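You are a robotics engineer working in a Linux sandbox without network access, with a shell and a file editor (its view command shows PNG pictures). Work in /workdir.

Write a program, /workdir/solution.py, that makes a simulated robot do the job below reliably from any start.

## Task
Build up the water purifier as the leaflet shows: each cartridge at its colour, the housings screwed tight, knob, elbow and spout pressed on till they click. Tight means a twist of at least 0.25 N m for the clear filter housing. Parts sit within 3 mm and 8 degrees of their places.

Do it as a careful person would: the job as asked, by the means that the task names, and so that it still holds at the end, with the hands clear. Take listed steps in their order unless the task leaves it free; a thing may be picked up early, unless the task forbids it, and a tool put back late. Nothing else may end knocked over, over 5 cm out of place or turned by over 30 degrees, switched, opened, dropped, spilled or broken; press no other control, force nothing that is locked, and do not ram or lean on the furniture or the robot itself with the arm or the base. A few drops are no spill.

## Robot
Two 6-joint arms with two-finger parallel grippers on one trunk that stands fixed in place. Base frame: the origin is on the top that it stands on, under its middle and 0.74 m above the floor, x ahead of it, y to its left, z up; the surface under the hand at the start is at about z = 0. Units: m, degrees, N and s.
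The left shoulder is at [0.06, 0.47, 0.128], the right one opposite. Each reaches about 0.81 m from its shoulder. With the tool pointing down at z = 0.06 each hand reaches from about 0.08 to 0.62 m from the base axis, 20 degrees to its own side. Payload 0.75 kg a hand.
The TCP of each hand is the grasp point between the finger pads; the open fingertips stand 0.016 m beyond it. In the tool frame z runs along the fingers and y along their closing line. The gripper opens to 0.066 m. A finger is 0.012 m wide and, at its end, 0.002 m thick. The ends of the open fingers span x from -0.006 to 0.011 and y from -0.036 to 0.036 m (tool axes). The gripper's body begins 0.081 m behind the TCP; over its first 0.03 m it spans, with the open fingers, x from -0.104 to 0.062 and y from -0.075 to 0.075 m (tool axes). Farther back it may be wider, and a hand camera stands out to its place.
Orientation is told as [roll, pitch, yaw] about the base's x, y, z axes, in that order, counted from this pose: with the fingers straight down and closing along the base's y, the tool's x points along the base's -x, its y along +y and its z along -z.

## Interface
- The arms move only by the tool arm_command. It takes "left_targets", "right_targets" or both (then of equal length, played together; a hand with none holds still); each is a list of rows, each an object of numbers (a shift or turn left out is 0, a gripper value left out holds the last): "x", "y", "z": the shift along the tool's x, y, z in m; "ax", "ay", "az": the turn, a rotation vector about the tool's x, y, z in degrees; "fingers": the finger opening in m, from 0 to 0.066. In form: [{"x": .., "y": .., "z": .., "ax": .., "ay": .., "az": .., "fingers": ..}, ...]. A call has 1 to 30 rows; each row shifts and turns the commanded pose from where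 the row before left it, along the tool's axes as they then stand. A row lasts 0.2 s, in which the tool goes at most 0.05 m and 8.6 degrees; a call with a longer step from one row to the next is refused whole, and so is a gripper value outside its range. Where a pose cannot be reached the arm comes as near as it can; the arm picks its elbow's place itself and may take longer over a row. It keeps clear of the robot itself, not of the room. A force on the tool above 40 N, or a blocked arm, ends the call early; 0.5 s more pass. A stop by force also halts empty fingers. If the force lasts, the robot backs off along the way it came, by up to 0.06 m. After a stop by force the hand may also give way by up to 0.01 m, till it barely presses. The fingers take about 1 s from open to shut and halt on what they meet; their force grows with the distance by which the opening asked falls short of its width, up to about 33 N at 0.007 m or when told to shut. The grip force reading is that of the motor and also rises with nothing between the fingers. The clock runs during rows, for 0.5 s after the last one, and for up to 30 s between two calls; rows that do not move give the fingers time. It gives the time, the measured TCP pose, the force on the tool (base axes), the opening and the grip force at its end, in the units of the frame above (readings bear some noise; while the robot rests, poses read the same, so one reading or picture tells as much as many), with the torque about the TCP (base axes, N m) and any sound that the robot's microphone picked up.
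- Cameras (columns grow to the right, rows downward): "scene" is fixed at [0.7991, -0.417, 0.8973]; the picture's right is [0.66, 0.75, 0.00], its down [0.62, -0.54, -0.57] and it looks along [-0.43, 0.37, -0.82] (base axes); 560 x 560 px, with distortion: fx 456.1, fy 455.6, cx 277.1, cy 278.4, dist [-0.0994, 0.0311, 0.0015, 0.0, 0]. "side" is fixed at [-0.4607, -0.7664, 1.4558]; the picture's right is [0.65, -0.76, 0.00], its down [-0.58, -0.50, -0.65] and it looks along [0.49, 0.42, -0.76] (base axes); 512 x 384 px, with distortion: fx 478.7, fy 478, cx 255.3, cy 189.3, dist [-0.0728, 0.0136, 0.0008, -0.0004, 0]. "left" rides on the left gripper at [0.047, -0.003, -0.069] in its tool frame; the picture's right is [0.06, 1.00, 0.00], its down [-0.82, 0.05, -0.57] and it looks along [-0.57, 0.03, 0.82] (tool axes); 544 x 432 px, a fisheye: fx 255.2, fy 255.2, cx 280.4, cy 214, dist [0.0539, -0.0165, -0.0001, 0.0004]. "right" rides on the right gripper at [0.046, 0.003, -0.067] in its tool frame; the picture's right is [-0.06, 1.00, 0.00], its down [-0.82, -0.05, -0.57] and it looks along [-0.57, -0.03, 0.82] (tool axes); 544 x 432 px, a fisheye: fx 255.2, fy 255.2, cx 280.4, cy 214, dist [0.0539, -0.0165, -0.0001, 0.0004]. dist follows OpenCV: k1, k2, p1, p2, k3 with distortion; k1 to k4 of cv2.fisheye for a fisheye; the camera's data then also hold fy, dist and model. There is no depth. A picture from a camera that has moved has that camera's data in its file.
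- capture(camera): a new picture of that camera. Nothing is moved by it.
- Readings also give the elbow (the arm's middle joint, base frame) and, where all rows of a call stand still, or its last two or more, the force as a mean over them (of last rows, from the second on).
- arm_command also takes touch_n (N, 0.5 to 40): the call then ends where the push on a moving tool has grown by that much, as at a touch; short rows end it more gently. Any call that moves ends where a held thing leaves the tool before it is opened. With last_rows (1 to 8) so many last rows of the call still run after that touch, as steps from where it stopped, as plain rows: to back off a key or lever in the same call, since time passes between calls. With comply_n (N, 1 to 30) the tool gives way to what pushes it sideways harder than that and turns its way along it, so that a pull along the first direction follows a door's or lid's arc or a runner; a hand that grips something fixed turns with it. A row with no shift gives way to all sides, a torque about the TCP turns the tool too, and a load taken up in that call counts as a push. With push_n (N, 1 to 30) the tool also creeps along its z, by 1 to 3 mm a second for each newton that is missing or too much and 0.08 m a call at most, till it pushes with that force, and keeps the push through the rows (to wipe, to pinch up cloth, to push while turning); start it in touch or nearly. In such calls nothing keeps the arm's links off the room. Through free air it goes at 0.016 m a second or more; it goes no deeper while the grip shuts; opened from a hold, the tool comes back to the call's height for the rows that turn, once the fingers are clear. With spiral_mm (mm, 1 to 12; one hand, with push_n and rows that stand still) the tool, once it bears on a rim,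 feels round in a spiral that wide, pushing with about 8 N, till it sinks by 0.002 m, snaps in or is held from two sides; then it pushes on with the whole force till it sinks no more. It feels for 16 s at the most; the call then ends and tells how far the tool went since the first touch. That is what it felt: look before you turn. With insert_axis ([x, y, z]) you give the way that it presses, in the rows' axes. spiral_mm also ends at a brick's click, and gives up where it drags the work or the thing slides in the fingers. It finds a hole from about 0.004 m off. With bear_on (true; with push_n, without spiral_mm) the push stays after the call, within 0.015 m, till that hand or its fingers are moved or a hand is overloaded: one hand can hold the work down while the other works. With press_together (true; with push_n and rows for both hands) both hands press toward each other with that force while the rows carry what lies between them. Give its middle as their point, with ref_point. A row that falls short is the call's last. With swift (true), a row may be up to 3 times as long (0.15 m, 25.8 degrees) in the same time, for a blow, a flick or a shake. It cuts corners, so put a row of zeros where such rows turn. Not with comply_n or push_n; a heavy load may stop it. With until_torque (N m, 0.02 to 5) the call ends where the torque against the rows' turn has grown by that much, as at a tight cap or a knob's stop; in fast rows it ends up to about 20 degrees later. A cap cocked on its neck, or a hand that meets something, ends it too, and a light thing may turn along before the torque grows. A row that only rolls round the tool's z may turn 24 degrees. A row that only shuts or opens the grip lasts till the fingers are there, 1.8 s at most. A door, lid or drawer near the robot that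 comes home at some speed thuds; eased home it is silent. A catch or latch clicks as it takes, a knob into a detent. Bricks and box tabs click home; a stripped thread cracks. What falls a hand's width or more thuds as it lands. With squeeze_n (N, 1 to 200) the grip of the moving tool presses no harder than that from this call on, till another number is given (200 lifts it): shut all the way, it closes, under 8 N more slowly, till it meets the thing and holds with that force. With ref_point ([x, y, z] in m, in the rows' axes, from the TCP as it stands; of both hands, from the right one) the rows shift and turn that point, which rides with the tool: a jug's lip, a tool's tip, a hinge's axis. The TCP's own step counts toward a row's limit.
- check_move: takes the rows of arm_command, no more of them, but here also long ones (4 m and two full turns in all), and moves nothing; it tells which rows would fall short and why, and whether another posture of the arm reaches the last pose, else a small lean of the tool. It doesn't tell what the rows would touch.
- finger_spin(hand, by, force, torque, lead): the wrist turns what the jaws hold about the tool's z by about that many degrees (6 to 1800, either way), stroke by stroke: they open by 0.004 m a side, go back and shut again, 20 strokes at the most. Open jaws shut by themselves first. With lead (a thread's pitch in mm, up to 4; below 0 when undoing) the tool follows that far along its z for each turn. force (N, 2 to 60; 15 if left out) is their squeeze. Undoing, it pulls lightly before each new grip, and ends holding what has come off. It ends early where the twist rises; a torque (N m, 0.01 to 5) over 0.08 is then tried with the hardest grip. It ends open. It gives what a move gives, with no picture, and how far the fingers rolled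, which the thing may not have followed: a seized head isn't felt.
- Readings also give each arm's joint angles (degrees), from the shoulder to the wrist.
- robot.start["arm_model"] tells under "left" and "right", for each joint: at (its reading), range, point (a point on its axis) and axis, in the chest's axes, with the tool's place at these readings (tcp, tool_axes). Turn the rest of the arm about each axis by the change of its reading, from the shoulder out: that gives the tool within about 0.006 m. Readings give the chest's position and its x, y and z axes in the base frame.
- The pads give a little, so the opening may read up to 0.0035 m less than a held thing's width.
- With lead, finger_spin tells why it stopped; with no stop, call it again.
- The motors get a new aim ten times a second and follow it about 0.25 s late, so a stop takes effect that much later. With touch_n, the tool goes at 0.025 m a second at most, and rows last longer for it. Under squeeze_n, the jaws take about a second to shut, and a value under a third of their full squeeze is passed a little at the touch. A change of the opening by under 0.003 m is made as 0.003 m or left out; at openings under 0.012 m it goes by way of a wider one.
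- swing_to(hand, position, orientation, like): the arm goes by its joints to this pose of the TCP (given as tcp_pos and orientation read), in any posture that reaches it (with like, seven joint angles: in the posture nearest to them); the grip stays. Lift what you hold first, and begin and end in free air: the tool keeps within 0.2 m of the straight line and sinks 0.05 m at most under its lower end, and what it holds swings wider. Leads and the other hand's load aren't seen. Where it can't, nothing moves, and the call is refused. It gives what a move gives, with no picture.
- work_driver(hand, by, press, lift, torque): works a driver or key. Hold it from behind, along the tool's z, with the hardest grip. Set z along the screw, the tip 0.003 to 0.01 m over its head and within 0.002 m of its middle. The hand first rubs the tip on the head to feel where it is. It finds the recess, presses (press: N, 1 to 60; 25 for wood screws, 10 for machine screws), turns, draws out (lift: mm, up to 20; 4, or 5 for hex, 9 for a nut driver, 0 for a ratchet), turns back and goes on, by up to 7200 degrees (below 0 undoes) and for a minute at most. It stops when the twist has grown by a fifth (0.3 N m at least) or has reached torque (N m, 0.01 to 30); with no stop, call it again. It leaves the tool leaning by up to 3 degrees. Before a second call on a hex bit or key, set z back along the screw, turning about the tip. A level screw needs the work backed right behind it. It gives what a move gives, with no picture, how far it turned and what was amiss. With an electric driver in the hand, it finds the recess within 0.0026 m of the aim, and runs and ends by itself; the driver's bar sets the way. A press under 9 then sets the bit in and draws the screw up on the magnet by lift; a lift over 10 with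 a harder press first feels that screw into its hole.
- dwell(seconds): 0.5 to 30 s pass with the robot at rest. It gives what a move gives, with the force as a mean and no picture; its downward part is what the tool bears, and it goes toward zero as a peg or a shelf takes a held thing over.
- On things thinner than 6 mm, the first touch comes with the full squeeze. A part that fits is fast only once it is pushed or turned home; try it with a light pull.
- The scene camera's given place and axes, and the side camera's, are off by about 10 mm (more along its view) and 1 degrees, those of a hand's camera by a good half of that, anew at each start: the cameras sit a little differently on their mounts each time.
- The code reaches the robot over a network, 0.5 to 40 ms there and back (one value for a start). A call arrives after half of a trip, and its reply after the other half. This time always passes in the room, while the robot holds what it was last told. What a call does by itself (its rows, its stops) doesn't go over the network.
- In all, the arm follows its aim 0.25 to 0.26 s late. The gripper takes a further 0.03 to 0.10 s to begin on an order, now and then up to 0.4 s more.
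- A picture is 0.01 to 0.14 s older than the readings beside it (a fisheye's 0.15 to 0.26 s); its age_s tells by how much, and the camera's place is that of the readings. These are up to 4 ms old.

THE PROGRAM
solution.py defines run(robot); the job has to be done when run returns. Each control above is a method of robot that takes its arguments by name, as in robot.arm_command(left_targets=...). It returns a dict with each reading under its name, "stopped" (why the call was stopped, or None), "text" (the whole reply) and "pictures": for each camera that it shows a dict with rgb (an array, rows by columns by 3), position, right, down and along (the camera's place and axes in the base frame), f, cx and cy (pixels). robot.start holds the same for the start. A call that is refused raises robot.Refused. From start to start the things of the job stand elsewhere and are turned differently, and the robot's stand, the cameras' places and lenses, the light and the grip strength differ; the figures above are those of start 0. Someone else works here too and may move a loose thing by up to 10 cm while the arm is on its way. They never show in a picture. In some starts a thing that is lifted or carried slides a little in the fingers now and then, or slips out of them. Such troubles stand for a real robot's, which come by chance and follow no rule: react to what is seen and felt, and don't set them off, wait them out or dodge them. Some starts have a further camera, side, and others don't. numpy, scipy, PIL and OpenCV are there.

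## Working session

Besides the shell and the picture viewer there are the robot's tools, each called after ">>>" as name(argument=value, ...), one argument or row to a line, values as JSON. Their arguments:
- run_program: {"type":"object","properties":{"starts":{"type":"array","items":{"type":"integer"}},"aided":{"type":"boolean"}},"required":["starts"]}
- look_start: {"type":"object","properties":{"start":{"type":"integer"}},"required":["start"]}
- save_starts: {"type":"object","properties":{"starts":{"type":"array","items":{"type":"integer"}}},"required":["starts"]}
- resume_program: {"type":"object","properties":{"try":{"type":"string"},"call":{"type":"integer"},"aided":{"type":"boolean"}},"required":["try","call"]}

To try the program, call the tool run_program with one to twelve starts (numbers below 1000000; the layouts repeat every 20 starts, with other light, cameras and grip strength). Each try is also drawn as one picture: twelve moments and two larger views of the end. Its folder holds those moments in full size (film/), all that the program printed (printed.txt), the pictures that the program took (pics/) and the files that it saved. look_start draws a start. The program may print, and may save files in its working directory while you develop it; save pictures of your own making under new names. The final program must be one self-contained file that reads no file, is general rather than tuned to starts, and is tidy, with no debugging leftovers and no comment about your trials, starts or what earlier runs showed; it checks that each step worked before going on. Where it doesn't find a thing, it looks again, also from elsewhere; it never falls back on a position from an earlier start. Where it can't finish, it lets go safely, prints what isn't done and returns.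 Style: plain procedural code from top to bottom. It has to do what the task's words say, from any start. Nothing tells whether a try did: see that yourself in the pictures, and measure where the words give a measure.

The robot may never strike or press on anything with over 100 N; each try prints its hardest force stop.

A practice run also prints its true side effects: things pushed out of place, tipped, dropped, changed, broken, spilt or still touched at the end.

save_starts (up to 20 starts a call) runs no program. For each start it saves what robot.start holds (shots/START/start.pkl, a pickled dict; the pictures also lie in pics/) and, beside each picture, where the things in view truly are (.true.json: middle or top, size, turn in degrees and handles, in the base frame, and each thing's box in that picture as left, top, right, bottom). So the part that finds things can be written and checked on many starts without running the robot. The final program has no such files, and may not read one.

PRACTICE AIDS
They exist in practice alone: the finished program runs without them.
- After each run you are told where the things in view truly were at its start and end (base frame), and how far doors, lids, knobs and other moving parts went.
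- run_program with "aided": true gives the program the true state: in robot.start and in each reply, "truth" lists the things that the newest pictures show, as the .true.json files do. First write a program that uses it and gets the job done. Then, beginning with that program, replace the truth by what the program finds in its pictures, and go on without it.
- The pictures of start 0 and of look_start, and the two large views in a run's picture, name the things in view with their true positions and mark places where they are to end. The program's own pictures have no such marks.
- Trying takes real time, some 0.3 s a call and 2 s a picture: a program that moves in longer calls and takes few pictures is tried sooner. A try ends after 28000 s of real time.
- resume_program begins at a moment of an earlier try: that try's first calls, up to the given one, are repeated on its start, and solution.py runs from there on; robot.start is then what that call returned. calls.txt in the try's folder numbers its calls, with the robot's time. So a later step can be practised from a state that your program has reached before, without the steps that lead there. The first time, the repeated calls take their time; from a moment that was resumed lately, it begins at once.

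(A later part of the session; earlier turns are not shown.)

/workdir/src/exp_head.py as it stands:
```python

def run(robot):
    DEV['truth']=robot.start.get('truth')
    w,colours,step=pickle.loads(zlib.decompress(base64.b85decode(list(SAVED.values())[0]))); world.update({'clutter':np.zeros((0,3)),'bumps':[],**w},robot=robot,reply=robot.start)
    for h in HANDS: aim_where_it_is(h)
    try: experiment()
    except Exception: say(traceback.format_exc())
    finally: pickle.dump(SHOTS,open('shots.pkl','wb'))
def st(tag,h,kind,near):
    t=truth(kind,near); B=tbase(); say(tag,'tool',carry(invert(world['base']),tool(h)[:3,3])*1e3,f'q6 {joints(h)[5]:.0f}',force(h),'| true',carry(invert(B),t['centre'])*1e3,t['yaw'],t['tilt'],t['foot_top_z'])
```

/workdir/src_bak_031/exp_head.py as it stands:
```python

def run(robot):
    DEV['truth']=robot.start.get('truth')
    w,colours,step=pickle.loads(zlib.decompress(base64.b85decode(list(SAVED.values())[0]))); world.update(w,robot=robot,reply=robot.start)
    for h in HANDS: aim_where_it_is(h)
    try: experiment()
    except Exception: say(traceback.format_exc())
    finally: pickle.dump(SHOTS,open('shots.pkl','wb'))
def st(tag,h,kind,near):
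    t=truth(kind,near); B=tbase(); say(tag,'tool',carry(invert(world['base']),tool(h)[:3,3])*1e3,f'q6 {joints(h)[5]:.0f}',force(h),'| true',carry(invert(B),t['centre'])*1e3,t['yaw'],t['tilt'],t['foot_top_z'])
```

```bash
cd /workdir && cat src/a_arm.py && cat build.py res.sh
```

```text
"""Builds up the three-stage water purifier in the order of its leaflet."""
import contextlib
import functools
import itertools

import cv2
import numpy as np
from scipy.optimize import least_squares

HANDS = ("left", "right")
UP = np.array([0.0, 0.0, 1.0])
FINGERS_DOWN = np.diag([-1.0, 1.0, -1.0])
WIDE_OPEN, FINGERTIP = 0.066, 0.016

# What the program knows while it runs: the robot, its last reply, the arms' calibration and aims, the things found.
world = {}


class Trouble(Exception):
    """A step did not go as planned."""


# ---------------------------------------------------------------- frames

def spin(vector):
    """Rotation matrix of a rotation vector in degrees."""
    return cv2.Rodrigues(np.radians(np.asarray(vector, float)))[0]


def spin_of(axes):
    """Rotation vector in degrees of a rotation matrix."""
    return np.degrees(cv2.Rodrigues(np.ascontiguousarray(axes))[0].ravel())


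def about_y(angle):
    return spin([0, angle, 0])


def about_z(angle):
    return spin([0, 0, angle])


def frame(position=(0, 0, 0), axes=None):
    pose = np.eye(4)
    pose[:3, 3] = position
    if axes is not None:
        pose[:3, :3] = axes
    return pose


def invert(pose):
    return frame(-pose[:3, :3].T @ pose[:3, 3], pose[:3, :3].T)


def carry(pose, points):
    return np.asarray(points, float) @ pose[:3, :3].T + pose[:3, 3]


def shifted(pose, shift):
    return frame(pose[:3, 3] + shift, pose[:3, :3])


def flat_pose(x, y, yaw, z=0.0):
    return frame([x, y, z], about_z(yaw))


def blend(start, end, share):
    turn = spin_of(start[:3, :3].T @ end[:3, :3])
    return frame(start[:3, 3] + share * (end[:3, 3] - start[:3, 3]), start[:3, :3] @ spin(share * turn))


def length(vectors):
    return np.linalg.norm(vectors, axis=-1)


def unit(vectors):
    return vectors / (length(vectors)[..., None] + 1e-12)


def bearing(vector):
    return np.degrees(np.arctan2(vector[1], vector[0]))


def angle_between(a, b):
    return np.degrees(np.arctan2(length(np.cross(a, b)), np.dot(a, b)))


def wrap(angle):
    return (angle + 180) % 360 - 180


# ---------------------------------------------------------------- the arms

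SHOULDER = {"left": np.array([0.06, 0.47, 0.128]), "right": np.array([0.06, -0.47, 0.128])}
UPPER_ARM, FOREARM, HAND = np.array([0.0596, 0.0, 0.3]), 0.3, 0.2
JOINT_LOW, JOINT_HIGH = np.array([-130, -95, 14, -150, 14, -168]), np.array([130, 66, 165, 150, 122, 168])
STIFFNESS = np.array([43, 265, 227, 10.4, 37, 10.4])       # N m per radian
FRICTION = np.array([0.15, 0.5, 0.42, 0.15, 0.22, 0.18])   # degrees by which a moving joint trails its aim

# An arm's calibration: joint offsets, shift and lean of its foot, shift and turn of its camera (degrees and m).
OFFSETS, FOOT_SHIFT, FOOT_LEAN, EYE_SHIFT, EYE_TURN = slice(0, 6), slice(6, 9), slice(9, 11), slice(11, 14), slice(14, 17)
CALIBRATION_SPREAD = np.array([2, .3, .3, 4, 2, 1.5, .004, .004, .002, .25, .25, .004, .004, .004, .5, .5, .5])


def nominal_pose(hand, q):
    upper = about_z(q[0]) @ about_y(q[1])
    fore = upper @ about_y(q[2])
    axes = fore @ about_z(q[3]) @ about_y(q[4]) @ about_z(q[5])
    return frame(SHOULDER[hand] + upper @ UPPER_ARM + FOREARM * fore[:, 2] + HAND * axes[:, 2], axes)


def nominal_joints(hand, pose):
    wrist = pose[:3, 3] - HAND * pose[:3, 2] - SHOULDER[hand]
    upper = length(UPPER_ARM)
    span = min(length(wrist), upper + FOREARM - 1e-6)
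    if not 0.05 < length(wrist) < span + 0.002:
        return None
    crook = np.degrees(np.arctan2(UPPER_ARM[0], UPPER_ARM[2]))
    lean = np.degrees(np.arctan2(length(wrist[:2]), wrist[2])
                      - np.arccos((upper ** 2 + span ** 2 - FOREARM ** 2) / (2 * upper * span)))
    bend = np.degrees(np.arccos((span ** 2 - upper ** 2 - FOREARM ** 2) / (2 * upper * FOREARM)))
    m = (about_z(bearing(wrist)) @ about_y(lean + bend)).T @ pose[:3, :3]
    hand_angles = np.arctan2([m[1, 2], np.hypot(m[0, 2], m[1, 2]), m[2, 1]], [m[0, 2], m[2, 2], -m[2, 0]])
    return np.array([bearing(wrist), lean - crook, bend + crook, *np.degrees(hand_angles)])


def foot_pose(hand, calibration):
    lean = spin([*calibration[FOOT_LEAN], 0])
    return frame(SHOULDER[hand] + calibration[FOOT_SHIFT] - lean @ SHOULDER[hand], lean)


def pose_at(hand, q):
    """The true pose of the tool at true joint angles."""
    return foot_pose(hand, world["calibration"][hand]) @ nominal_pose(hand, q)


def joints_for(hand, pose):
    """True joint angles for a true pose of the tool, or None."""
    return nominal_joints(hand, invert(foot_pose(hand, world["calibration"][hand])) @ pose)


def easy_joints(hand, pose):
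    """As joints_for, but only well inside the joints' ranges."""
    q = joints_for(hand, pose)
    return q if q is not None and np.all(q > JOINT_LOW) and np.all(q < JOINT_HIGH) and q[2] > 27 else None


def read_pose(hand):
    roll, pitch, yaw = world["reply"][hand + "_orientation"]
    return frame(world["reply"][hand + "_tcp_pos"], about_z(yaw) @ about_y(pitch) @ spin([roll, 0, 0]) @ FINGERS_DOWN)


def read_joints(hand):
    return nominal_joints(hand, read_pose(hand))


def joints(hand):
    return read_joints(hand) + world["calibration"][hand][OFFSETS]


def tool(hand):
    return pose_at(hand, joints(hand))


def finger_gap(hand):
    return world["reply"][hand + "_finger_gap"]


def sag(q):
    """By how much the joints' aims must be raised against the arm's weight."""
    upper, fore, hand = np.sin(np.radians([q[1] + 11.3, q[1] + q[2], q[1] + q[2] + q[4] * np.cos(np.radians(q[3]))]))
    return np.array([0, -0.8 * upper - 0.6 * fore - 0.15 * hand, -0.45 * fore - 0.15 * hand, 0, -0.15 * hand, 0])


def motor_angles(hand, q):
    return q - world["calibration"][hand][OFFSETS] + sag(q)


def leaning(hand, point, tilt=0.0, roll=0.0, swerve=0.0):
    """Tool axes that point down and by tilt away from the shoulder."""
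    return about_z(bearing(point - SHOULDER[hand]) + swerve) @ about_y(-tilt) @ about_z(roll) @ FINGERS_DOWN


# ---------------------------------------------------------------- moving

def call(name, **arguments):
    """One call of the robot. It keeps the reply and what was heard."""
    reply = getattr(world["robot"], name)(**arguments)
    world["reply"] = reply
    if reply.get("heard"):
        world["heard"].append(str(reply["heard"]))
    return reply


def aim_where_it_is(hand):
    world["aim"][hand] = joints(hand) - sag(joints(hand))


def swing(hand, q):
    """Goes by the joints to these angles."""
    motors = motor_angles(hand, q)
    pose = nominal_pose(hand, motors)
    m = pose[:3, :3] @ FINGERS_DOWN
    angles = np.degrees([np.arctan2(m[2, 1], m[2, 2]), -np.arcsin(np.clip(m[2, 0], -1, 1)), np.arctan2(m[1, 0], m[0, 0])])
    like = np.insert(motors * ([-1, 1, 1, -1, 1, -1] if hand == "left" else 1), 2, 0)
    try:
        reply = call("swing_to", hand=hand, position=pose[:3, 3].tolist(), orientation=angles.tolist(), like=like.tolist())
    except world["robot"].Refused:
        return play({hand: [q]})
    world["aim"][hand] = q
    if reply["stopped"]:
        aim_where_it_is(hand)
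        raise Trouble(reply["stopped"])


def command(rows, **options):
    """Plays rows for one or both hands. A stop that was not asked for is a trouble."""
    try:
        reply = call("arm_command", **{hand + "_targets": own for hand, own in rows.items()}, **options)
    except world["robot"].Refused as refusal:
        raise Trouble(refusal)
    if reply["stopped"]:
        for hand in rows:
            aim_where_it_is(hand)
        if not options:
            raise Trouble(reply["stopped"])
    return reply


def rows_through(hand, aims):
    poses = [nominal_pose(hand, motor_angles(hand, q)) for q in aims]
    steps = [invert(before) @ after for before, after in zip(poses, poses[1:])]
    return np.array([[*step[:3, 3], *spin_of(step[:3, :3])] for step in steps])


def play(paths, pace=0.03):
    """Leads the aims of one or both arms through lists of joint angles, in rows no longer than the pace."""
    aims, total = {hand: [world["aim"][hand]] for hand in paths}, 0
    for goals in zip(*paths.values()):
        eighths = np.vstack([rows_through(hand, np.linspace(aims[hand][-1], goal, 9)) for hand, goal in zip(paths, goals)])
        count = 1 + int(8 * max(length(eighths[:, :3]).max() / pace, length(eighths[:, 3:]).max() / 6.5))
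        total += count
        for hand, goal in zip(paths, goals):
            aims[hand] += list(np.linspace(aims[hand][-1], goal, count + 1)[1:])
    for first in range(0, total, 30):
        command({hand: [dict(zip(("x", "y", "z", "ax", "ay", "az"), row)) for row in rows_through(hand, own[first:first + 31]).tolist()]
                 for hand, own in aims.items()})
        world["aim"].update({hand: own[min(first + 30, total)] for hand, own in aims.items()})


def joints_near(hand, pose, near):
    """Joint angles for a pose, without a full turn of a joint from the near ones."""
    q = joints_for(hand, pose)
    if q is None:
        raise Trouble(f"the {hand} hand does not reach there")
    return near + wrap(q - near)


def glide(goals, pace=0.02):
    """Takes one or both hands along straight lines. The aims run ahead by the joints' friction."""
    starts = {hand: tool(hand) for hand in goals}
    steps = [invert(starts[hand]) @ goal for hand, goal in goals.items()]
    count = 1 + int(max(max(length(step[:3, 3]) / pace, length(spin_of(step[:3, :3])) / 5) for step in steps))
    paths = {hand: [] for hand in goals}
    for hand, goal in goals.items():
        q = joints(hand)
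        lead = np.clip(world["aim"][hand] - q, -FRICTION, FRICTION)
        for share in np.arange(1, count + 1) / count:
            before, q = q, joints_near(hand, blend(starts[hand], goal, share), q)
            lead = np.where(np.abs(q - before) > 0.03, np.sign(q - before) * FRICTION, lead / 2)
            paths[hand].append(q + lead)
    play(paths)


def settle(hand, goal, point=(0, 0, 0), tolerance=0.0007, tries=4):
    """Nudges the joints till this point of the tool is where the goal has it."""
    wanted = joints_near(hand, goal, joints(hand))
    for _ in range(tries):
        if length((carry(tool(hand), point) - carry(goal, point)) * [1, 1, 0.5]) < tolerance:
            return
        q = joints(hand)
        way, missing = np.sign(wanted - q), np.abs(wanted - q)
        lead = np.clip(world["aim"][hand] - q, -2 * FRICTION - 0.3, 2 * FRICTION + 0.3)
        push = np.maximum(FRICTION + missing, way * lead + np.maximum(0.7 * missing, 0.04))
        rest = np.clip(lead, -0.6 * FRICTION, 0.6 * FRICTION)
        play({hand: [q + np.where(missing > [0.04, 0.04, 0.04, 0.12, 0.12, 0.3], way * push, rest)]})


def relax(*hands):
    """Takes the strain out of arms that press on something or hold something fixed. A stop does so too."""
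    with contextlib.suppress(Trouble):
        play({hand: [joints(hand)] for hand in hands})


def grip(opening, *hands):
    for _ in range(3):
        with contextlib.suppress(Trouble):
            return command({hand: [{"fingers": float(np.clip(opening, 0, WIDE_OPEN))}] for hand in hands})
    raise Trouble("the fingers are blocked")


def bear_down(hand, goal, point, force):
    """Strains the joints so that this point of the tool pushes straight down, on the plumb line that the goal gives it.

    The allowance for friction fades toward the force limit; a stop at that limit merely ends the push."""
    level = carry(tool(hand), point)[2] - carry(goal, point)[2]
    q = joints_near(hand, shifted(goal, level * UP), joints(hand))
    arms = np.array([carry(pose_at(hand, q + turn) - pose_at(hand, q), point)[2] for turn in np.degrees(1e-4) * np.eye(6)]) / 1e-4
    friction = FRICTION * np.tanh(force * arms / 0.2) * np.clip((34 - force) / 18, 0, 1)
    with contextlib.suppress(Trouble):
        play({hand: [q - np.degrees(force * arms / STIFFNESS) - friction]}, 0.004)
import sys,glob,base64,re
src=''.join(open(f).read() for f in sorted(glob.glob('/workdir/src/[a-z]_*.py')))
if sys.argv[1]!='final':
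    saved={re.search(r'w_([\d.]+)\.pkz',f)[1]:base64.b85encode(open(f,'rb').read()).decode() for f in sys.argv[2:]}
    src+=open('/workdir/src/dev1.py').read()+f'LAST_STEP={int(sys.argv[1])}\nSAVED={saved!r}\n'
import os
if os.environ.get('EXP'): src+=open('/workdir/src/exp_head.py').read()+open(os.environ['EXP']).read()
compile(src,'s','exec'); open('/workdir/solution.py','w').write(src); print(len(src),src.count('\n'))
#!/bin/bash
# res.sh run time laststep
python3 build.py ${3:-15} runs/$1/w_$2.pkz; grep " $2 s" runs/$1/calls.txt
```

```bash
cd /workdir && cat src/b_shapes.py src/c_eye.py
```

```text
# ---------------------------------------------------------------- shapes
# Every thing is a list of cylinders (start, end, radius, tint) in its own frame, z up as it is fitted.

def upright(low, high, radius, tint, x=0.0, y=0.0):
    return (x, y, low), (x, y, high), radius, tint


def tube(points, radius, tint):
    return [(tuple(a), tuple(b), radius, tint) for a, b in zip(points, points[1:])]


def circle(radius, count, first=0, last=360):
    angles = np.radians(np.linspace(first, last, count))
    return radius * np.stack([np.cos(angles), np.sin(angles), 0 * angles], 1)


SLAB = np.array([0.135, 0.066, 0.030])     # half length, half width and height of the purifier's base
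BOSSES = [(-0.088, 0.028), (0.0, 0.028), (0.088, 0.028)]
BOSS_TOP = 0.0435
INLET, STEM, OUTLET = (-0.112, -0.044), (0.0, -0.044), (0.112, -0.044)
PORT_TOP, PLUG_SEAT = 0.043, 0.030

RING_RADIUS, RING_WALL = 0.026, 0.0022
NECK = [(0, 0.029), (0, 0.1042), (0.0029, 0.1149), (0.0107, 0.1226), (0.0213, 0.1255), (0.0372, 0.1255), (0.045, 0.1223),
        (0.0482, 0.1145), (0.0482, 0.099)]
CARTRIDGES = ("white", "black", "orange")

SHAPES = {
    "base": [upright(SLAB[2], BOSS_TOP, 0.0233, "blue", *at) for at in BOSSES]
    + [upright(BOSS_TOP, 0.058, 0.006, None, *at) for at in BOSSES]
    + [upright(SLAB[2], PORT_TOP, 0.0095, None, *at) for at in (INLET, OUTLET)]
    + [upright(SLAB[2], PORT_TOP + 0.0002, 0.006, "hole", *at) for at in (INLET, OUTLET)]
    + [upright(SLAB[2], 0.046, 0.0035, None, *STEM)],
    "ring": tube(circle(RING_RADIUS * 1.0086, 25), RING_WALL, "red"),
    "stopper": [upright(0, 0.008, 0.0065, "blue"), upright(0.008, 0.016, 0.016, "blue"), upright(0.016, 0.018, 0.014, "blue")],
    "housing": [upright(0, 0.0155, 0.028, "blue"), upright(0.0155, 0.1085, 0.027, "clear"), upright(0.1085, 0.112, 0.025, "clear"),
                upright(0.112, 0.114, 0.021, "clear")],
    "knob": [upright(0, 0.017, 0.014, "black"), upright(0.017, 0.019, 0.012, "black")],
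    "elbow": [upright(0, 0.0133, 0.0048, "blue"), upright(0.0133, 0.035, 0.0089, "blue"), upright(0.035, 0.036, 0.008, "blue"),
              ((0, 0, 0.0273), (0, -0.024, 0.0273), 0.0063, "blue"), ((0, -0.024, 0.0273), (0, -0.027, 0.0273), 0.0058, None)],
    "spout": [upright(0, 0.013, 0.005, "collar"), upright(0.013, 0.028, 0.009, "collar"), upright(0.028, 0.029, 0.009, "steel")]
    + tube([(0, -y, z) for y, z in NECK], 0.0047, "steel"),
    "holder": [upright(0, 0.014, 0.011, "white"), upright(0.001, 0.0142, 0.0055, "hole")],
}
for colour in CARTRIDGES:
    SHAPES[colour] = [upright(0, 0.085, 0.0191, colour), upright(-0.0002, 0.0852, 0.0063, "hole")]

# The parts by which these things show best from above while they stand.
TELLTALES = {"housing": [upright(0.06, 0.114, 0.0265, "clear")],
             "spout": [upright(0, 0.013, 0.012, "black"), upright(0.026, 0.029, 0.008, "collar"),
                       ((0, -0.008, 0.128), (0, -0.041, 0.128), 0.003, "steel")],
             "holder": SHAPES["holder"][1:]}

# How things rest when they are loose: their turn from upright, their origin's height, the bearings to try, how likely it is.
STANDING, ON_SIDE, ON_HEAD = np.eye(3), about_y(90), about_y(180)
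POSTURES = {
    "ring": [(STANDING, 0.0095, 1, 1), (STANDING, 0.002, 1, 1), (STANDING, 0.03, 1, 0.7), (STANDING, 0.042, 1, 0.7)],
    "stopper": [(STANDING, 0, 1, 1), (about_y(37), 0.004, 8, 0.9), (ON_SIDE, 0.016, 8, 0.7), (ON_HEAD, 0.018, 1, 0.4)],
    "housing": [(STANDING, 0, 1, 1), (ON_SIDE, 0.028, 24, 0.7), (ON_HEAD, 0.114, 1, 0.7)],
    "knob": [(STANDING, 0, 1, 1), (ON_SIDE, 0.014, 8, 0.7)],
    "elbow": [(STANDING, 0, 12, 1), (ON_SIDE @ about_z(6), 0.009, 12, 1), (ON_SIDE.T @ about_z(-6), 0.009, 12, 1)],
    "spout": [(STANDING, 0.007, 24, 1), (ON_SIDE, 0.007, 36, 0.5), (ON_SIDE.T, 0.007, 36, 0.5)],
    "holder": [(STANDING, 0, 1, 1)],
    **{colour: [(STANDING, 0, 1, 1), (ON_SIDE, 0.019, 24, 0.7)] for colour in CARTRIDGES},
}
RESTING = {"ring": POSTURES["ring"][1:2], "stopper": POSTURES["stopper"][::2], "elbow": POSTURES["elbow"][1:],
           "spout": POSTURES["spout"][1:], **{kind: POSTURES[kind][:2] for kind in ("housing", "knob", *CARTRIDGES)}}
LEAST_SHARE = {"housing": 0.45, "stopper": 0.5}    # of its outline that a thing must show; most must show more


def shape_of(kind):
    """The base's shape includes what has been fitted to it."""
    return SHAPES[kind] + world["fitted"] if kind == "base" else SHAPES[kind]


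def middle_of(kind):
    ends = np.reshape([c[:2] for c in SHAPES[kind]], (-1, 3))
    return (ends.min(0) + ends.max(0)) / 2


def solids(shape, pose):
    """The cylinders of a shape at a pose, as arrays."""
    start, end = carry(pose, [c[0] for c in shape]), carry(pose, [c[1] for c in shape])
    return {"start": start, "axis": unit(end - start), "length": length(end - start),
            "radius": np.array([c[2] for c in shape]), "tint": np.array([str(c[3]) for c in shape], object)}


def joined(groups):
    return {key: np.concatenate([group[key] for group in groups]) for key in groups[0]}


def ray_hits(origin, rays, group):
    """For each ray and cylinder the distance at which the ray enters it, or infinity."""
    away = origin - group["start"]
    height, slope = np.sum(away * group["axis"], 1), rays @ group["axis"].T
    a = np.maximum(1 - slope ** 2, 1e-9)
    b = rays @ away.T - height * slope
    square = b * b - a * (np.sum(away ** 2, 1) - height ** 2 - group["radius"] ** 2)
    root, slope = np.sqrt(np.maximum(square, 0)), np.where(np.abs(slope) < 1e-9, 1e-9, slope)
    first, second = -height / slope, (group["length"] - height) / slope
    enter = np.maximum((-b - root) / a, np.minimum(first, second))
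    leave = np.minimum((-b + root) / a, np.maximum(first, second))
    return np.where((square > 0) & (enter < leave) & (leave > 0), enter, np.inf)


def distances(points, group):
    """For each point and cylinder how far the point is outside it; below zero it is inside."""
    height = points @ group["axis"].T - np.sum(group["start"] * group["axis"], 1)
    square = np.sum(points ** 2, 1)[:, None] - 2 * points @ group["start"].T + np.sum(group["start"] ** 2, 1) - height ** 2
    beside, beyond = np.sqrt(np.maximum(square, 0)) - group["radius"], np.maximum(-height, height - group["length"])
    return np.minimum(np.maximum(beside, beyond), 0) + np.hypot(np.maximum(beside, 0), np.maximum(beyond, 0))


# ---------------------------------------------------------------- the hand cameras

def mount_of(hand, picture):
    """The camera's given place on the tool."""
    left, _, right = np.linalg.svd(np.stack([picture["right"], picture["down"], picture["along"]], 1))
    return invert(read_pose(hand)) @ frame(picture["position"], left @ right)


def true_mount(hand, calibration):
    mount = world["mount"][hand]
    return frame(mount[:3, 3] + calibration[EYE_SHIFT], spin(calibration[EYE_TURN]) @ mount[:3, :3])


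def eye_pose(view, calibration=None):
    hand = view["hand"]
    calibration = world["calibration"][hand] if calibration is None else calibration
    return (foot_pose(hand, calibration) @ nominal_pose(hand, view["joints"] + calibration[OFFSETS])
            @ true_mount(hand, calibration))


def project(lens, eye, points):
    local = (points - eye[:3, 3]) @ eye[:3, :3]
    off_axis = np.hypot(local[..., 0], local[..., 1]) + 1e-12
    angle = np.minimum(np.arctan2(off_axis, local[..., 2]), 1.7)
    scale = angle * np.polyval([*lens["dist"][::-1], 1], angle ** 2) / off_axis
    return np.stack([lens["f"] * scale * local[..., 0] + lens["cx"], lens["fy"] * scale * local[..., 1] + lens["cy"]], -1)


def sample(image, pixels):
    """The image's values at pixels given as rows by columns by 2."""
    pixels = pixels.astype(np.float32)
    return cv2.remap(image, pixels[..., 0], pixels[..., 1], cv2.INTER_LINEAR, borderMode=cv2.BORDER_CONSTANT)


def finger_section(depth, gap):
    """The x and y ranges of one finger at this z of the tool."""
    back = FINGERTIP - depth
    return ((max(-0.002 - 0.45 * back, -0.028), min(0.010 + 0.37 * back, 0.033)),
            (gap / 2, gap / 2 + min(0.002 + 0.38 * back, 0.025)))


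def open_field(hand, lens, gap):
    """Where the picture shows the room, and neither the fingers nor the dark corners."""
    field = np.zeros(lens["rgb"].shape[:2], np.uint8)
    cv2.circle(field, (int(lens["cx"]), int(lens["cy"])), int(1.07 * lens["f"]), 1, -1)
    field[:3], field[-45:], field[:, :3], field[:, -3:] = 0, 0, 0, 0
    eye = true_mount(hand, world["calibration"][hand])
    for side, depth in itertools.product((-1, 1), np.arange(FINGERTIP, -0.075, -0.008)):
        corners = [(x, side * y, z) for z in (depth, depth - 0.008) for xs, ys in [finger_section(z, gap)]
                   for x in np.linspace(*xs, 4) for y in np.linspace(*ys, 3)]
        cv2.fillConvexPoly(field, cv2.convexHull(project(lens, eye, np.array(corners)).astype(np.int32)), 0)
    return cv2.erode(field, np.ones((7, 7), np.uint8)).astype(np.float32)


def view_of(hand, picture):
    return {"hand": hand, "joints": read_joints(hand), "lens": picture, "maps": {},
            "field": open_field(hand, picture, finger_gap(hand))}


def look(hand):
    call("dwell", seconds=0.5)
    return view_of(hand, world["robot"].capture(camera=hand)["pictures"][hand])


def colour_cast(views):
    """The factors that make the grey trays neutral in a camera's pictures."""
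    spots = np.mgrid[0.2:0.55:0.005, -0.5:0.5:0.005, 0:1].reshape(3, 1, -1).T.reshape(1, -1, 3)
    colours = []
    for view in views:
        pixels = project(view["lens"], eye_pose(view), spots)
        colours.append(sample(view["lens"]["rgb"], pixels)[sample(view["field"], pixels) > 0.99])
    colours = np.concatenate(colours).astype(float)
    red, green, blue = colours.T
    grey = colours[(np.abs(blue - red) < 0.14 * (blue + red)) & (green > 80) & (colours.max(1) < 235)]
    return np.median(grey[:, 1:2] / grey, 0) if len(grey) > 200 else np.ones(3)


def balanced(view):
    """The picture without the camera's colour cast, scaled so that its usual brightness is 160."""
    if "balanced" not in view["maps"]:
        picture = view["lens"]["rgb"].astype(np.float32) * world["white"][view["hand"]].astype(np.float32)
        usual = np.median(picture[::4, ::4, 1][view["field"][::4, ::4] > 0])
        view["maps"]["balanced"] = picture * np.float32(np.clip(160 / max(usual, 1), 0.7, 1.6))
    return view["maps"]["balanced"]


def standing_out(view):
    """How much each pixel differs from the background around it."""
    picture = np.clip(balanced(view) * 0.8, 0, 255).astype(np.uint8)
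    difference = cv2.GaussianBlur(picture.astype(np.float32) - cv2.medianBlur(picture, 51), (0, 0), 0.8)
    return np.abs(difference[..., 1]) + 1.5 * np.abs(difference[..., 2] - difference[..., 0])


def gleam(picture):
    """How much narrow stripes and spots are brighter than what is beside them."""
    disc = cv2.getStructuringElement(cv2.MORPH_ELLIPSE, (25, 25))
    return cv2.morphologyEx(cv2.GaussianBlur(picture, (0, 0), 0.7), cv2.MORPH_TOPHAT, disc)


def contrast_map(view, tint):
    """A picture that is brighter on things of this tint than around them. For white and steel any change of colour counts."""
    if tint not in view["maps"]:
        red, green, blue = np.moveaxis(balanced(view), 2, 0)
        recipe = {"blue": lambda: 0.55 * blue - red, "clear": lambda: 1.5 * (0.9 * blue - red), "red": lambda: red - green,
                  "orange": lambda: 0.7 * red - blue, "slab": lambda: blue, "green": lambda: green,
                  "black": lambda: -np.maximum(red, blue), "hole": lambda: -red}
        view["maps"][tint] = np.ascontiguousarray(recipe[tint]()) if tint in recipe else balanced(view)
    return view["maps"][tint]


def drop_maps(views):
    for view in views:
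        view["maps"].clear()


def ramp(values, low, high):
    return np.clip((values - low) / (high - low), 0, 1)


def likeness_map(view, tint):
    """From 0 to 1, how much each pixel looks like this tint."""
    if ("like", tint) not in view["maps"]:
        red, green, blue = np.moveaxis(balanced(view), 2, 0)
        cool, ruddy, yellow = ((a - b) / (a + b + 20) for a, b in ((blue, red), (red, green), (green, blue)))
        grey, glare = ramp(np.abs(cool), 0.16, 0.09), ramp(view["lens"]["rgb"], 238.0, 251.0)
        recipe = {"blue": lambda: ramp(cool, 0.19, 0.33), "clear": lambda: ramp(cool, 0.035, 0.09),
                  "red": lambda: ramp(ruddy, 0.14, 0.26) * ramp(yellow, 0.16, 0.08),
                  "orange": lambda: ramp(red - blue + 40 * glare[..., 0], 95, 120) * ramp(yellow, 0.06, 0.12),
                  "white": lambda: np.maximum(ramp(green, 175, 215), glare[..., 1]) * grey,
                  "black": lambda: ramp(np.maximum(red, blue), 125, 90), "hole": lambda: ramp(red, 110, 60),
                  "steel": lambda: ramp(gleam(blue), 20, 50) * ramp(cool, 0.2, 0.1), "collar": lambda: likeness_map(view, "steel"),
                  "plain": lambda: ramp(standing_out(view), 30, 14),
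                  "wood": lambda: ramp(cool, -0.11, -0.16) * ramp(cool, -0.5, -0.42) * ramp(yellow, 0.02, 0.06)}
        view["maps"]["like", tint] = np.ascontiguousarray(recipe[tint](), np.float32)
    return view["maps"]["like", tint]


# ---------------------------------------------------------------- fitting outlines

def cylinder_outline(eye, start, axis, size, radius, bore):
    """Points on a cylinder's outline as seen from the eye, with the outline's direction and the way out."""
    height = np.dot(eye - start, axis)
    toward = eye - start - height * axis
    edge = np.arccos(min(1.0, radius / (length(toward) + 1e-9)))
    first = unit(toward)
    second = np.cross(axis, first)
    rows = []
    if edge > 0.3 and not bore:
        count = int(size / 0.006 + 0.7)
        for side in (-edge, edge):
            out = np.cos(side) * first + np.sin(side) * second
            rows += [(start + (k + 0.5) / count * size * axis + radius * out, axis, out) for k in range(count)]
    if radius > 0.0046:
        count = int(12 + radius / 0.001)
        angles = ((np.arange(count) + 0.5) / count - 0.5) * 2 * np.pi
        outs = np.outer(np.cos(angles), first) + np.outer(np.sin(angles), second)
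        for level, sign, faces_eye in ((0, -1, height < 0), (size, 1, height > size)):
            shown = outs[np.full(count, faces_eye) if bore else (np.abs(angles) > edge) == faces_eye]
            rows += zip(start + level * axis + radius * shown, np.cross(axis, shown), shown + sign * axis)
    return rows


def slab_outline(eye, pose):
    """The top edges of the base that stand against the table."""
    rows = []
    for side, sign in itertools.product((0, 1), (-1, 1)):
        out, along = sign * pose[:3, side], pose[:3, 1 - side]
        middle = pose[:3, 3] + SLAB[side] * out + (SLAB[2] - 0.001) * pose[:3, 2]
        if np.dot(eye - middle, out) < 0:
            rows += [(middle + step * along, along, out + pose[:3, 2])
                     for step in np.arange(0.012 - SLAB[1 - side], SLAB[1 - side] - 0.011, 0.012)]
    return rows


def outline(view, kind, pose, others=None):
    """The visible outline of a thing: points, pixels, outward normals in the picture and tints."""
    eye, lens, own = eye_pose(view), view["lens"], solids(shape_of(kind), pose)
    rows, tints = [], []
    for start, axis, size, radius, tint in zip(*own.values()):
        found = cylinder_outline(eye[:3, 3], start, axis, size, radius, tint == "hole") if tint != "None" else []
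        rows, tints = rows + found, tints + [tint] * len(found)
    if kind == "base":
        found = slab_outline(eye[:3, 3], pose)
        rows, tints = rows + found, tints + ["slab"] * len(found)
    (points, along, out), tints = np.moveaxis(np.array(rows), 1, 0), np.array(tints, object)
    sight = points - eye[:3, 3]
    across = unit(np.cross(along, sight))
    across *= np.sign(np.sum(across * out, 1))[:, None]
    scene = own if others is None else joined([own, others])
    hits = ray_hits(eye[:3, 3], unit(sight + 0.0007 * across), scene)
    hidden = hits.min(1) < length(sight) - 0.002
    merged = np.isfinite(hits.min(1)) & (scene["tint"][hits.argmin(1)] == tints)
    pixels = project(lens, eye, points)
    way = unit(project(lens, eye, points + 1e-4 * along) - pixels)
    normals = np.stack([way[:, 1], -way[:, 0]], 1)
    normals *= np.sign(np.sum(normals * (project(lens, eye, points + 1e-4 * across) - pixels), 1))[:, None]
    keep = ~hidden & ~merged & (sample(view["field"], pixels[None])[0] > 0.99)
    return points[keep], pixels[keep], normals[keep], tints[keep]


def find_edges(view, pixels, normals, tints, reach):
    """How far along each normal the thing's edge lies, and whether there is a clear one."""
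    steps = np.arange(-reach - 1.5, reach + 1.51, 0.5)
    offsets, clear = np.zeros(len(pixels)), np.zeros(len(pixels), bool)
    for tint in set(tints):
        chosen = tints == tint
        profile = sample(contrast_map(view, tint), pixels[chosen, None] + steps[:, None] * normals[chosen, None])
        drop = profile[:, :-4] - profile[:, 4:]
        drop = length(drop) if drop.ndim == 3 else drop
        peaks = drop[:, 1:-1] * (drop[:, 1:-1] >= drop[:, :-2]) * (drop[:, 1:-1] >= drop[:, 2:])
        best, line = np.argmax(peaks * (1 - 0.4 * (steps[3:-3] / reach) ** 2), 1), np.arange(len(drop))
        before, peak, after = (drop[line, best + k] for k in range(3))
        offsets[chosen] = steps[3 + best] + np.clip((before - after) / np.minimum(before - 2 * peak + after, -1e-6), -2, 2) / 4
        clear[chosen] = peaks[line, best] > 16
    if len(pixels):
        beyond = pixels + (offsets + np.array([[3], [9]]))[..., None] * normals
        on_finger = (sample(contrast_map(view, "green"), beyond)[0] < 30) & (sample(view["field"], beyond)[1] < 0.99)
        clear &= ~on_finger | (tints == "hole")
    return offsets, clear


def nudged(pose, change, pivot):
    """The pose after a small shift (m) and turn (degrees) about the pivot."""
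    turn = spin(change[3:6])
    return frame(pivot + change[:3] + turn @ (pose[:3, 3] - pivot), turn @ pose[:3, :3])


def fit(kind, pose, views, spread, reaches=(8, 5, 3, 2, 2), others=None, axes=np.eye(3)):
    """Moves a thing's outline onto the edges in the views. The spread, along and about the axes, holds it back.

    Gives the pose, the share of the outline that lies on edges, the number of such points and the fit's information."""
    both = np.kron(np.eye(2), axes)
    prior = np.zeros((8, 8))
    prior[:6, :6], prior[6:, 6:] = both @ np.diag(np.asarray(spread, float) ** -2) @ both.T, np.eye(2) / 0.5 ** 2
    middle, total = middle_of(kind), np.zeros(8)
    for reach in reaches:
        pivot, rows, offsets, shown = carry(pose, middle), [np.zeros((0, 8))], [np.zeros(0)], 0
        for view in views:
            points, pixels, normals, tints = outline(view, kind, pose, others) if in_sight(view, pivot) else ([],) * 4
            if len(points):
                offset, clear = find_edges(view, pixels, normals, tints, reach)
                moved = project(view["lens"], eye_pose(view), points[:, None] + 1e-5 * np.eye(3))
                pull = np.sum((moved - pixels[:, None]) * normals[:, None], 2) / 1e-5
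                row = np.column_stack([pull, np.radians(np.cross(points - pivot, pull)), tints != "slab", tints == "slab"])
                rows, offsets, shown = rows + [row[clear]], offsets + [offset[clear]], shown + len(points)
        rows, offsets, change = np.concatenate(rows), np.concatenate(offsets), np.zeros(8)
        for scale in (reach / 2, reach / 3, reach / 4, reach / 4):
            weighed = rows.T / (1 + ((offsets - rows @ change) / scale) ** 2) / (2 * scale) ** 2
            change = np.linalg.solve(weighed @ rows + prior, weighed @ offsets - prior @ total)
        pose = nudged(pose, change, pivot)
        total[:6] += change[:6]
    support = int(np.sum(np.abs(offsets - rows @ change) < np.maximum(1.1, 0.0005 * length(rows[:, :3]))))
    information = np.linalg.inv(np.linalg.inv(weighed @ rows + prior)[:6, :6])
    return {"pose": pose, "share": support / max(shown, 1), "support": support, "shown": shown,
            "information": information, "pivot": pivot}


def in_sight(view, point):
    eye = eye_pose(view)
    return angle_between(point - eye[:3, 3], eye[:3, 2]) < 72


def slid_into_place(view, kind, pose, reach):
    """The pose after the shift across the picture that lays the outline best on edges."""
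    points, pixels, normals, tints = outline(view, kind, pose)
    if len(points) < 10:
        return pose
    steps = np.arange(-reach, reach + 1, 2.0)
    shifts, score = np.stack(np.meshgrid(steps, steps), -1).reshape(-1, 1, 2), 0
    for tint in set(tints):
        smooth, chosen = cv2.GaussianBlur(contrast_map(view, tint), (0, 0), 2), tints == tint
        inside, outside = (sample(smooth, pixels[chosen] + shifts + side * normals[chosen]) for side in (-3, 3))
        score = score + np.clip(inside - outside, 0, 100).sum(1)
    eye, middle = eye_pose(view), points.mean(0)
    moved = project(view["lens"], eye, middle + 1e-3 * np.eye(3)) - project(view["lens"], eye, middle)
    return shifted(pose, 1e-3 * np.linalg.pinv(moved.T) @ shifts[np.argmax(score), 0])


# ---------------------------------------------------------------- calibrating the arms on the base

def sight_base(view):
    """Notes how the base stands to the camera in this view, if it shows clearly."""
    guess = slid_into_place(view, "base", world["base"], 44)
    found = fit("base", guess, [view], [0.03, 0.03, 0.03, 10, 10, 10], (12, 10, 8, 5, 3, 2, 2))
    drop_maps([view])
    if found["share"] > 0.7 and found["support"] > 70:
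        to_eye = invert(eye_pose(view))
        both = np.kron(np.eye(2), to_eye[:3, :3])
        covariance = both @ np.linalg.inv(found["information"]) @ both.T + np.diag([1e-4] * 3 + [0.04] * 3) ** 2
        world["sightings"].append({"view": {key: view[key] for key in ("hand", "joints")}, "stand": len(world["stands"]) - 1,
                                   "pose": to_eye @ found["pose"], "pivot": carry(invert(found["pose"]), found["pivot"]),
                                   "weight": np.linalg.cholesky(np.linalg.inv(covariance)).T})
    return found


def calibrate():
    """Finds both arms' calibration, and where the base stood, from all sightings."""
    size = len(CALIBRATION_SPREAD)

    def unpack(x):
        return ({hand: x[k * size:(k + 1) * size] * CALIBRATION_SPREAD for k, hand in enumerate(HANDS)},
                [flat_pose(*stand) for stand in x[2 * size:].reshape(-1, 3) * [0.01, 0.01, 1]])

    def misfit(x):
        calibration, stands = unpack(x)
        rows = [x[:2 * size]]
        for seen in world["sightings"]:
            pose = invert(eye_pose(seen["view"], calibration[seen["view"]["hand"]])) @ stands[seen["stand"]]
            rows.append(seen["weight"] @ np.concatenate([carry(pose, seen["pivot"]) - carry(seen["pose"], seen["pivot"]),
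                                                         spin_of(pose[:3, :3] @ seen["pose"][:3, :3].T)]))
        return np.concatenate(rows)

    x = np.concatenate([world["calibration"][hand] / CALIBRATION_SPREAD for hand in HANDS]
                       + [[100 * stand[0, 3], 100 * stand[1, 3], bearing(stand[:, 0])] for stand in world["stands"]])
    x = least_squares(misfit, x, max_nfev=8).x
    solution = least_squares(misfit, x, loss="cauchy", f_scale=3, max_nfev=8)
    old, (world["calibration"], world["stands"]) = world["calibration"], unpack(solution.x)
    world["base"] = world["stands"][-1]
    for hand in world["aim"]:
        world["aim"][hand] = world["aim"][hand] + (world["calibration"][hand] - old[hand])[OFFSETS]
    return solution
```

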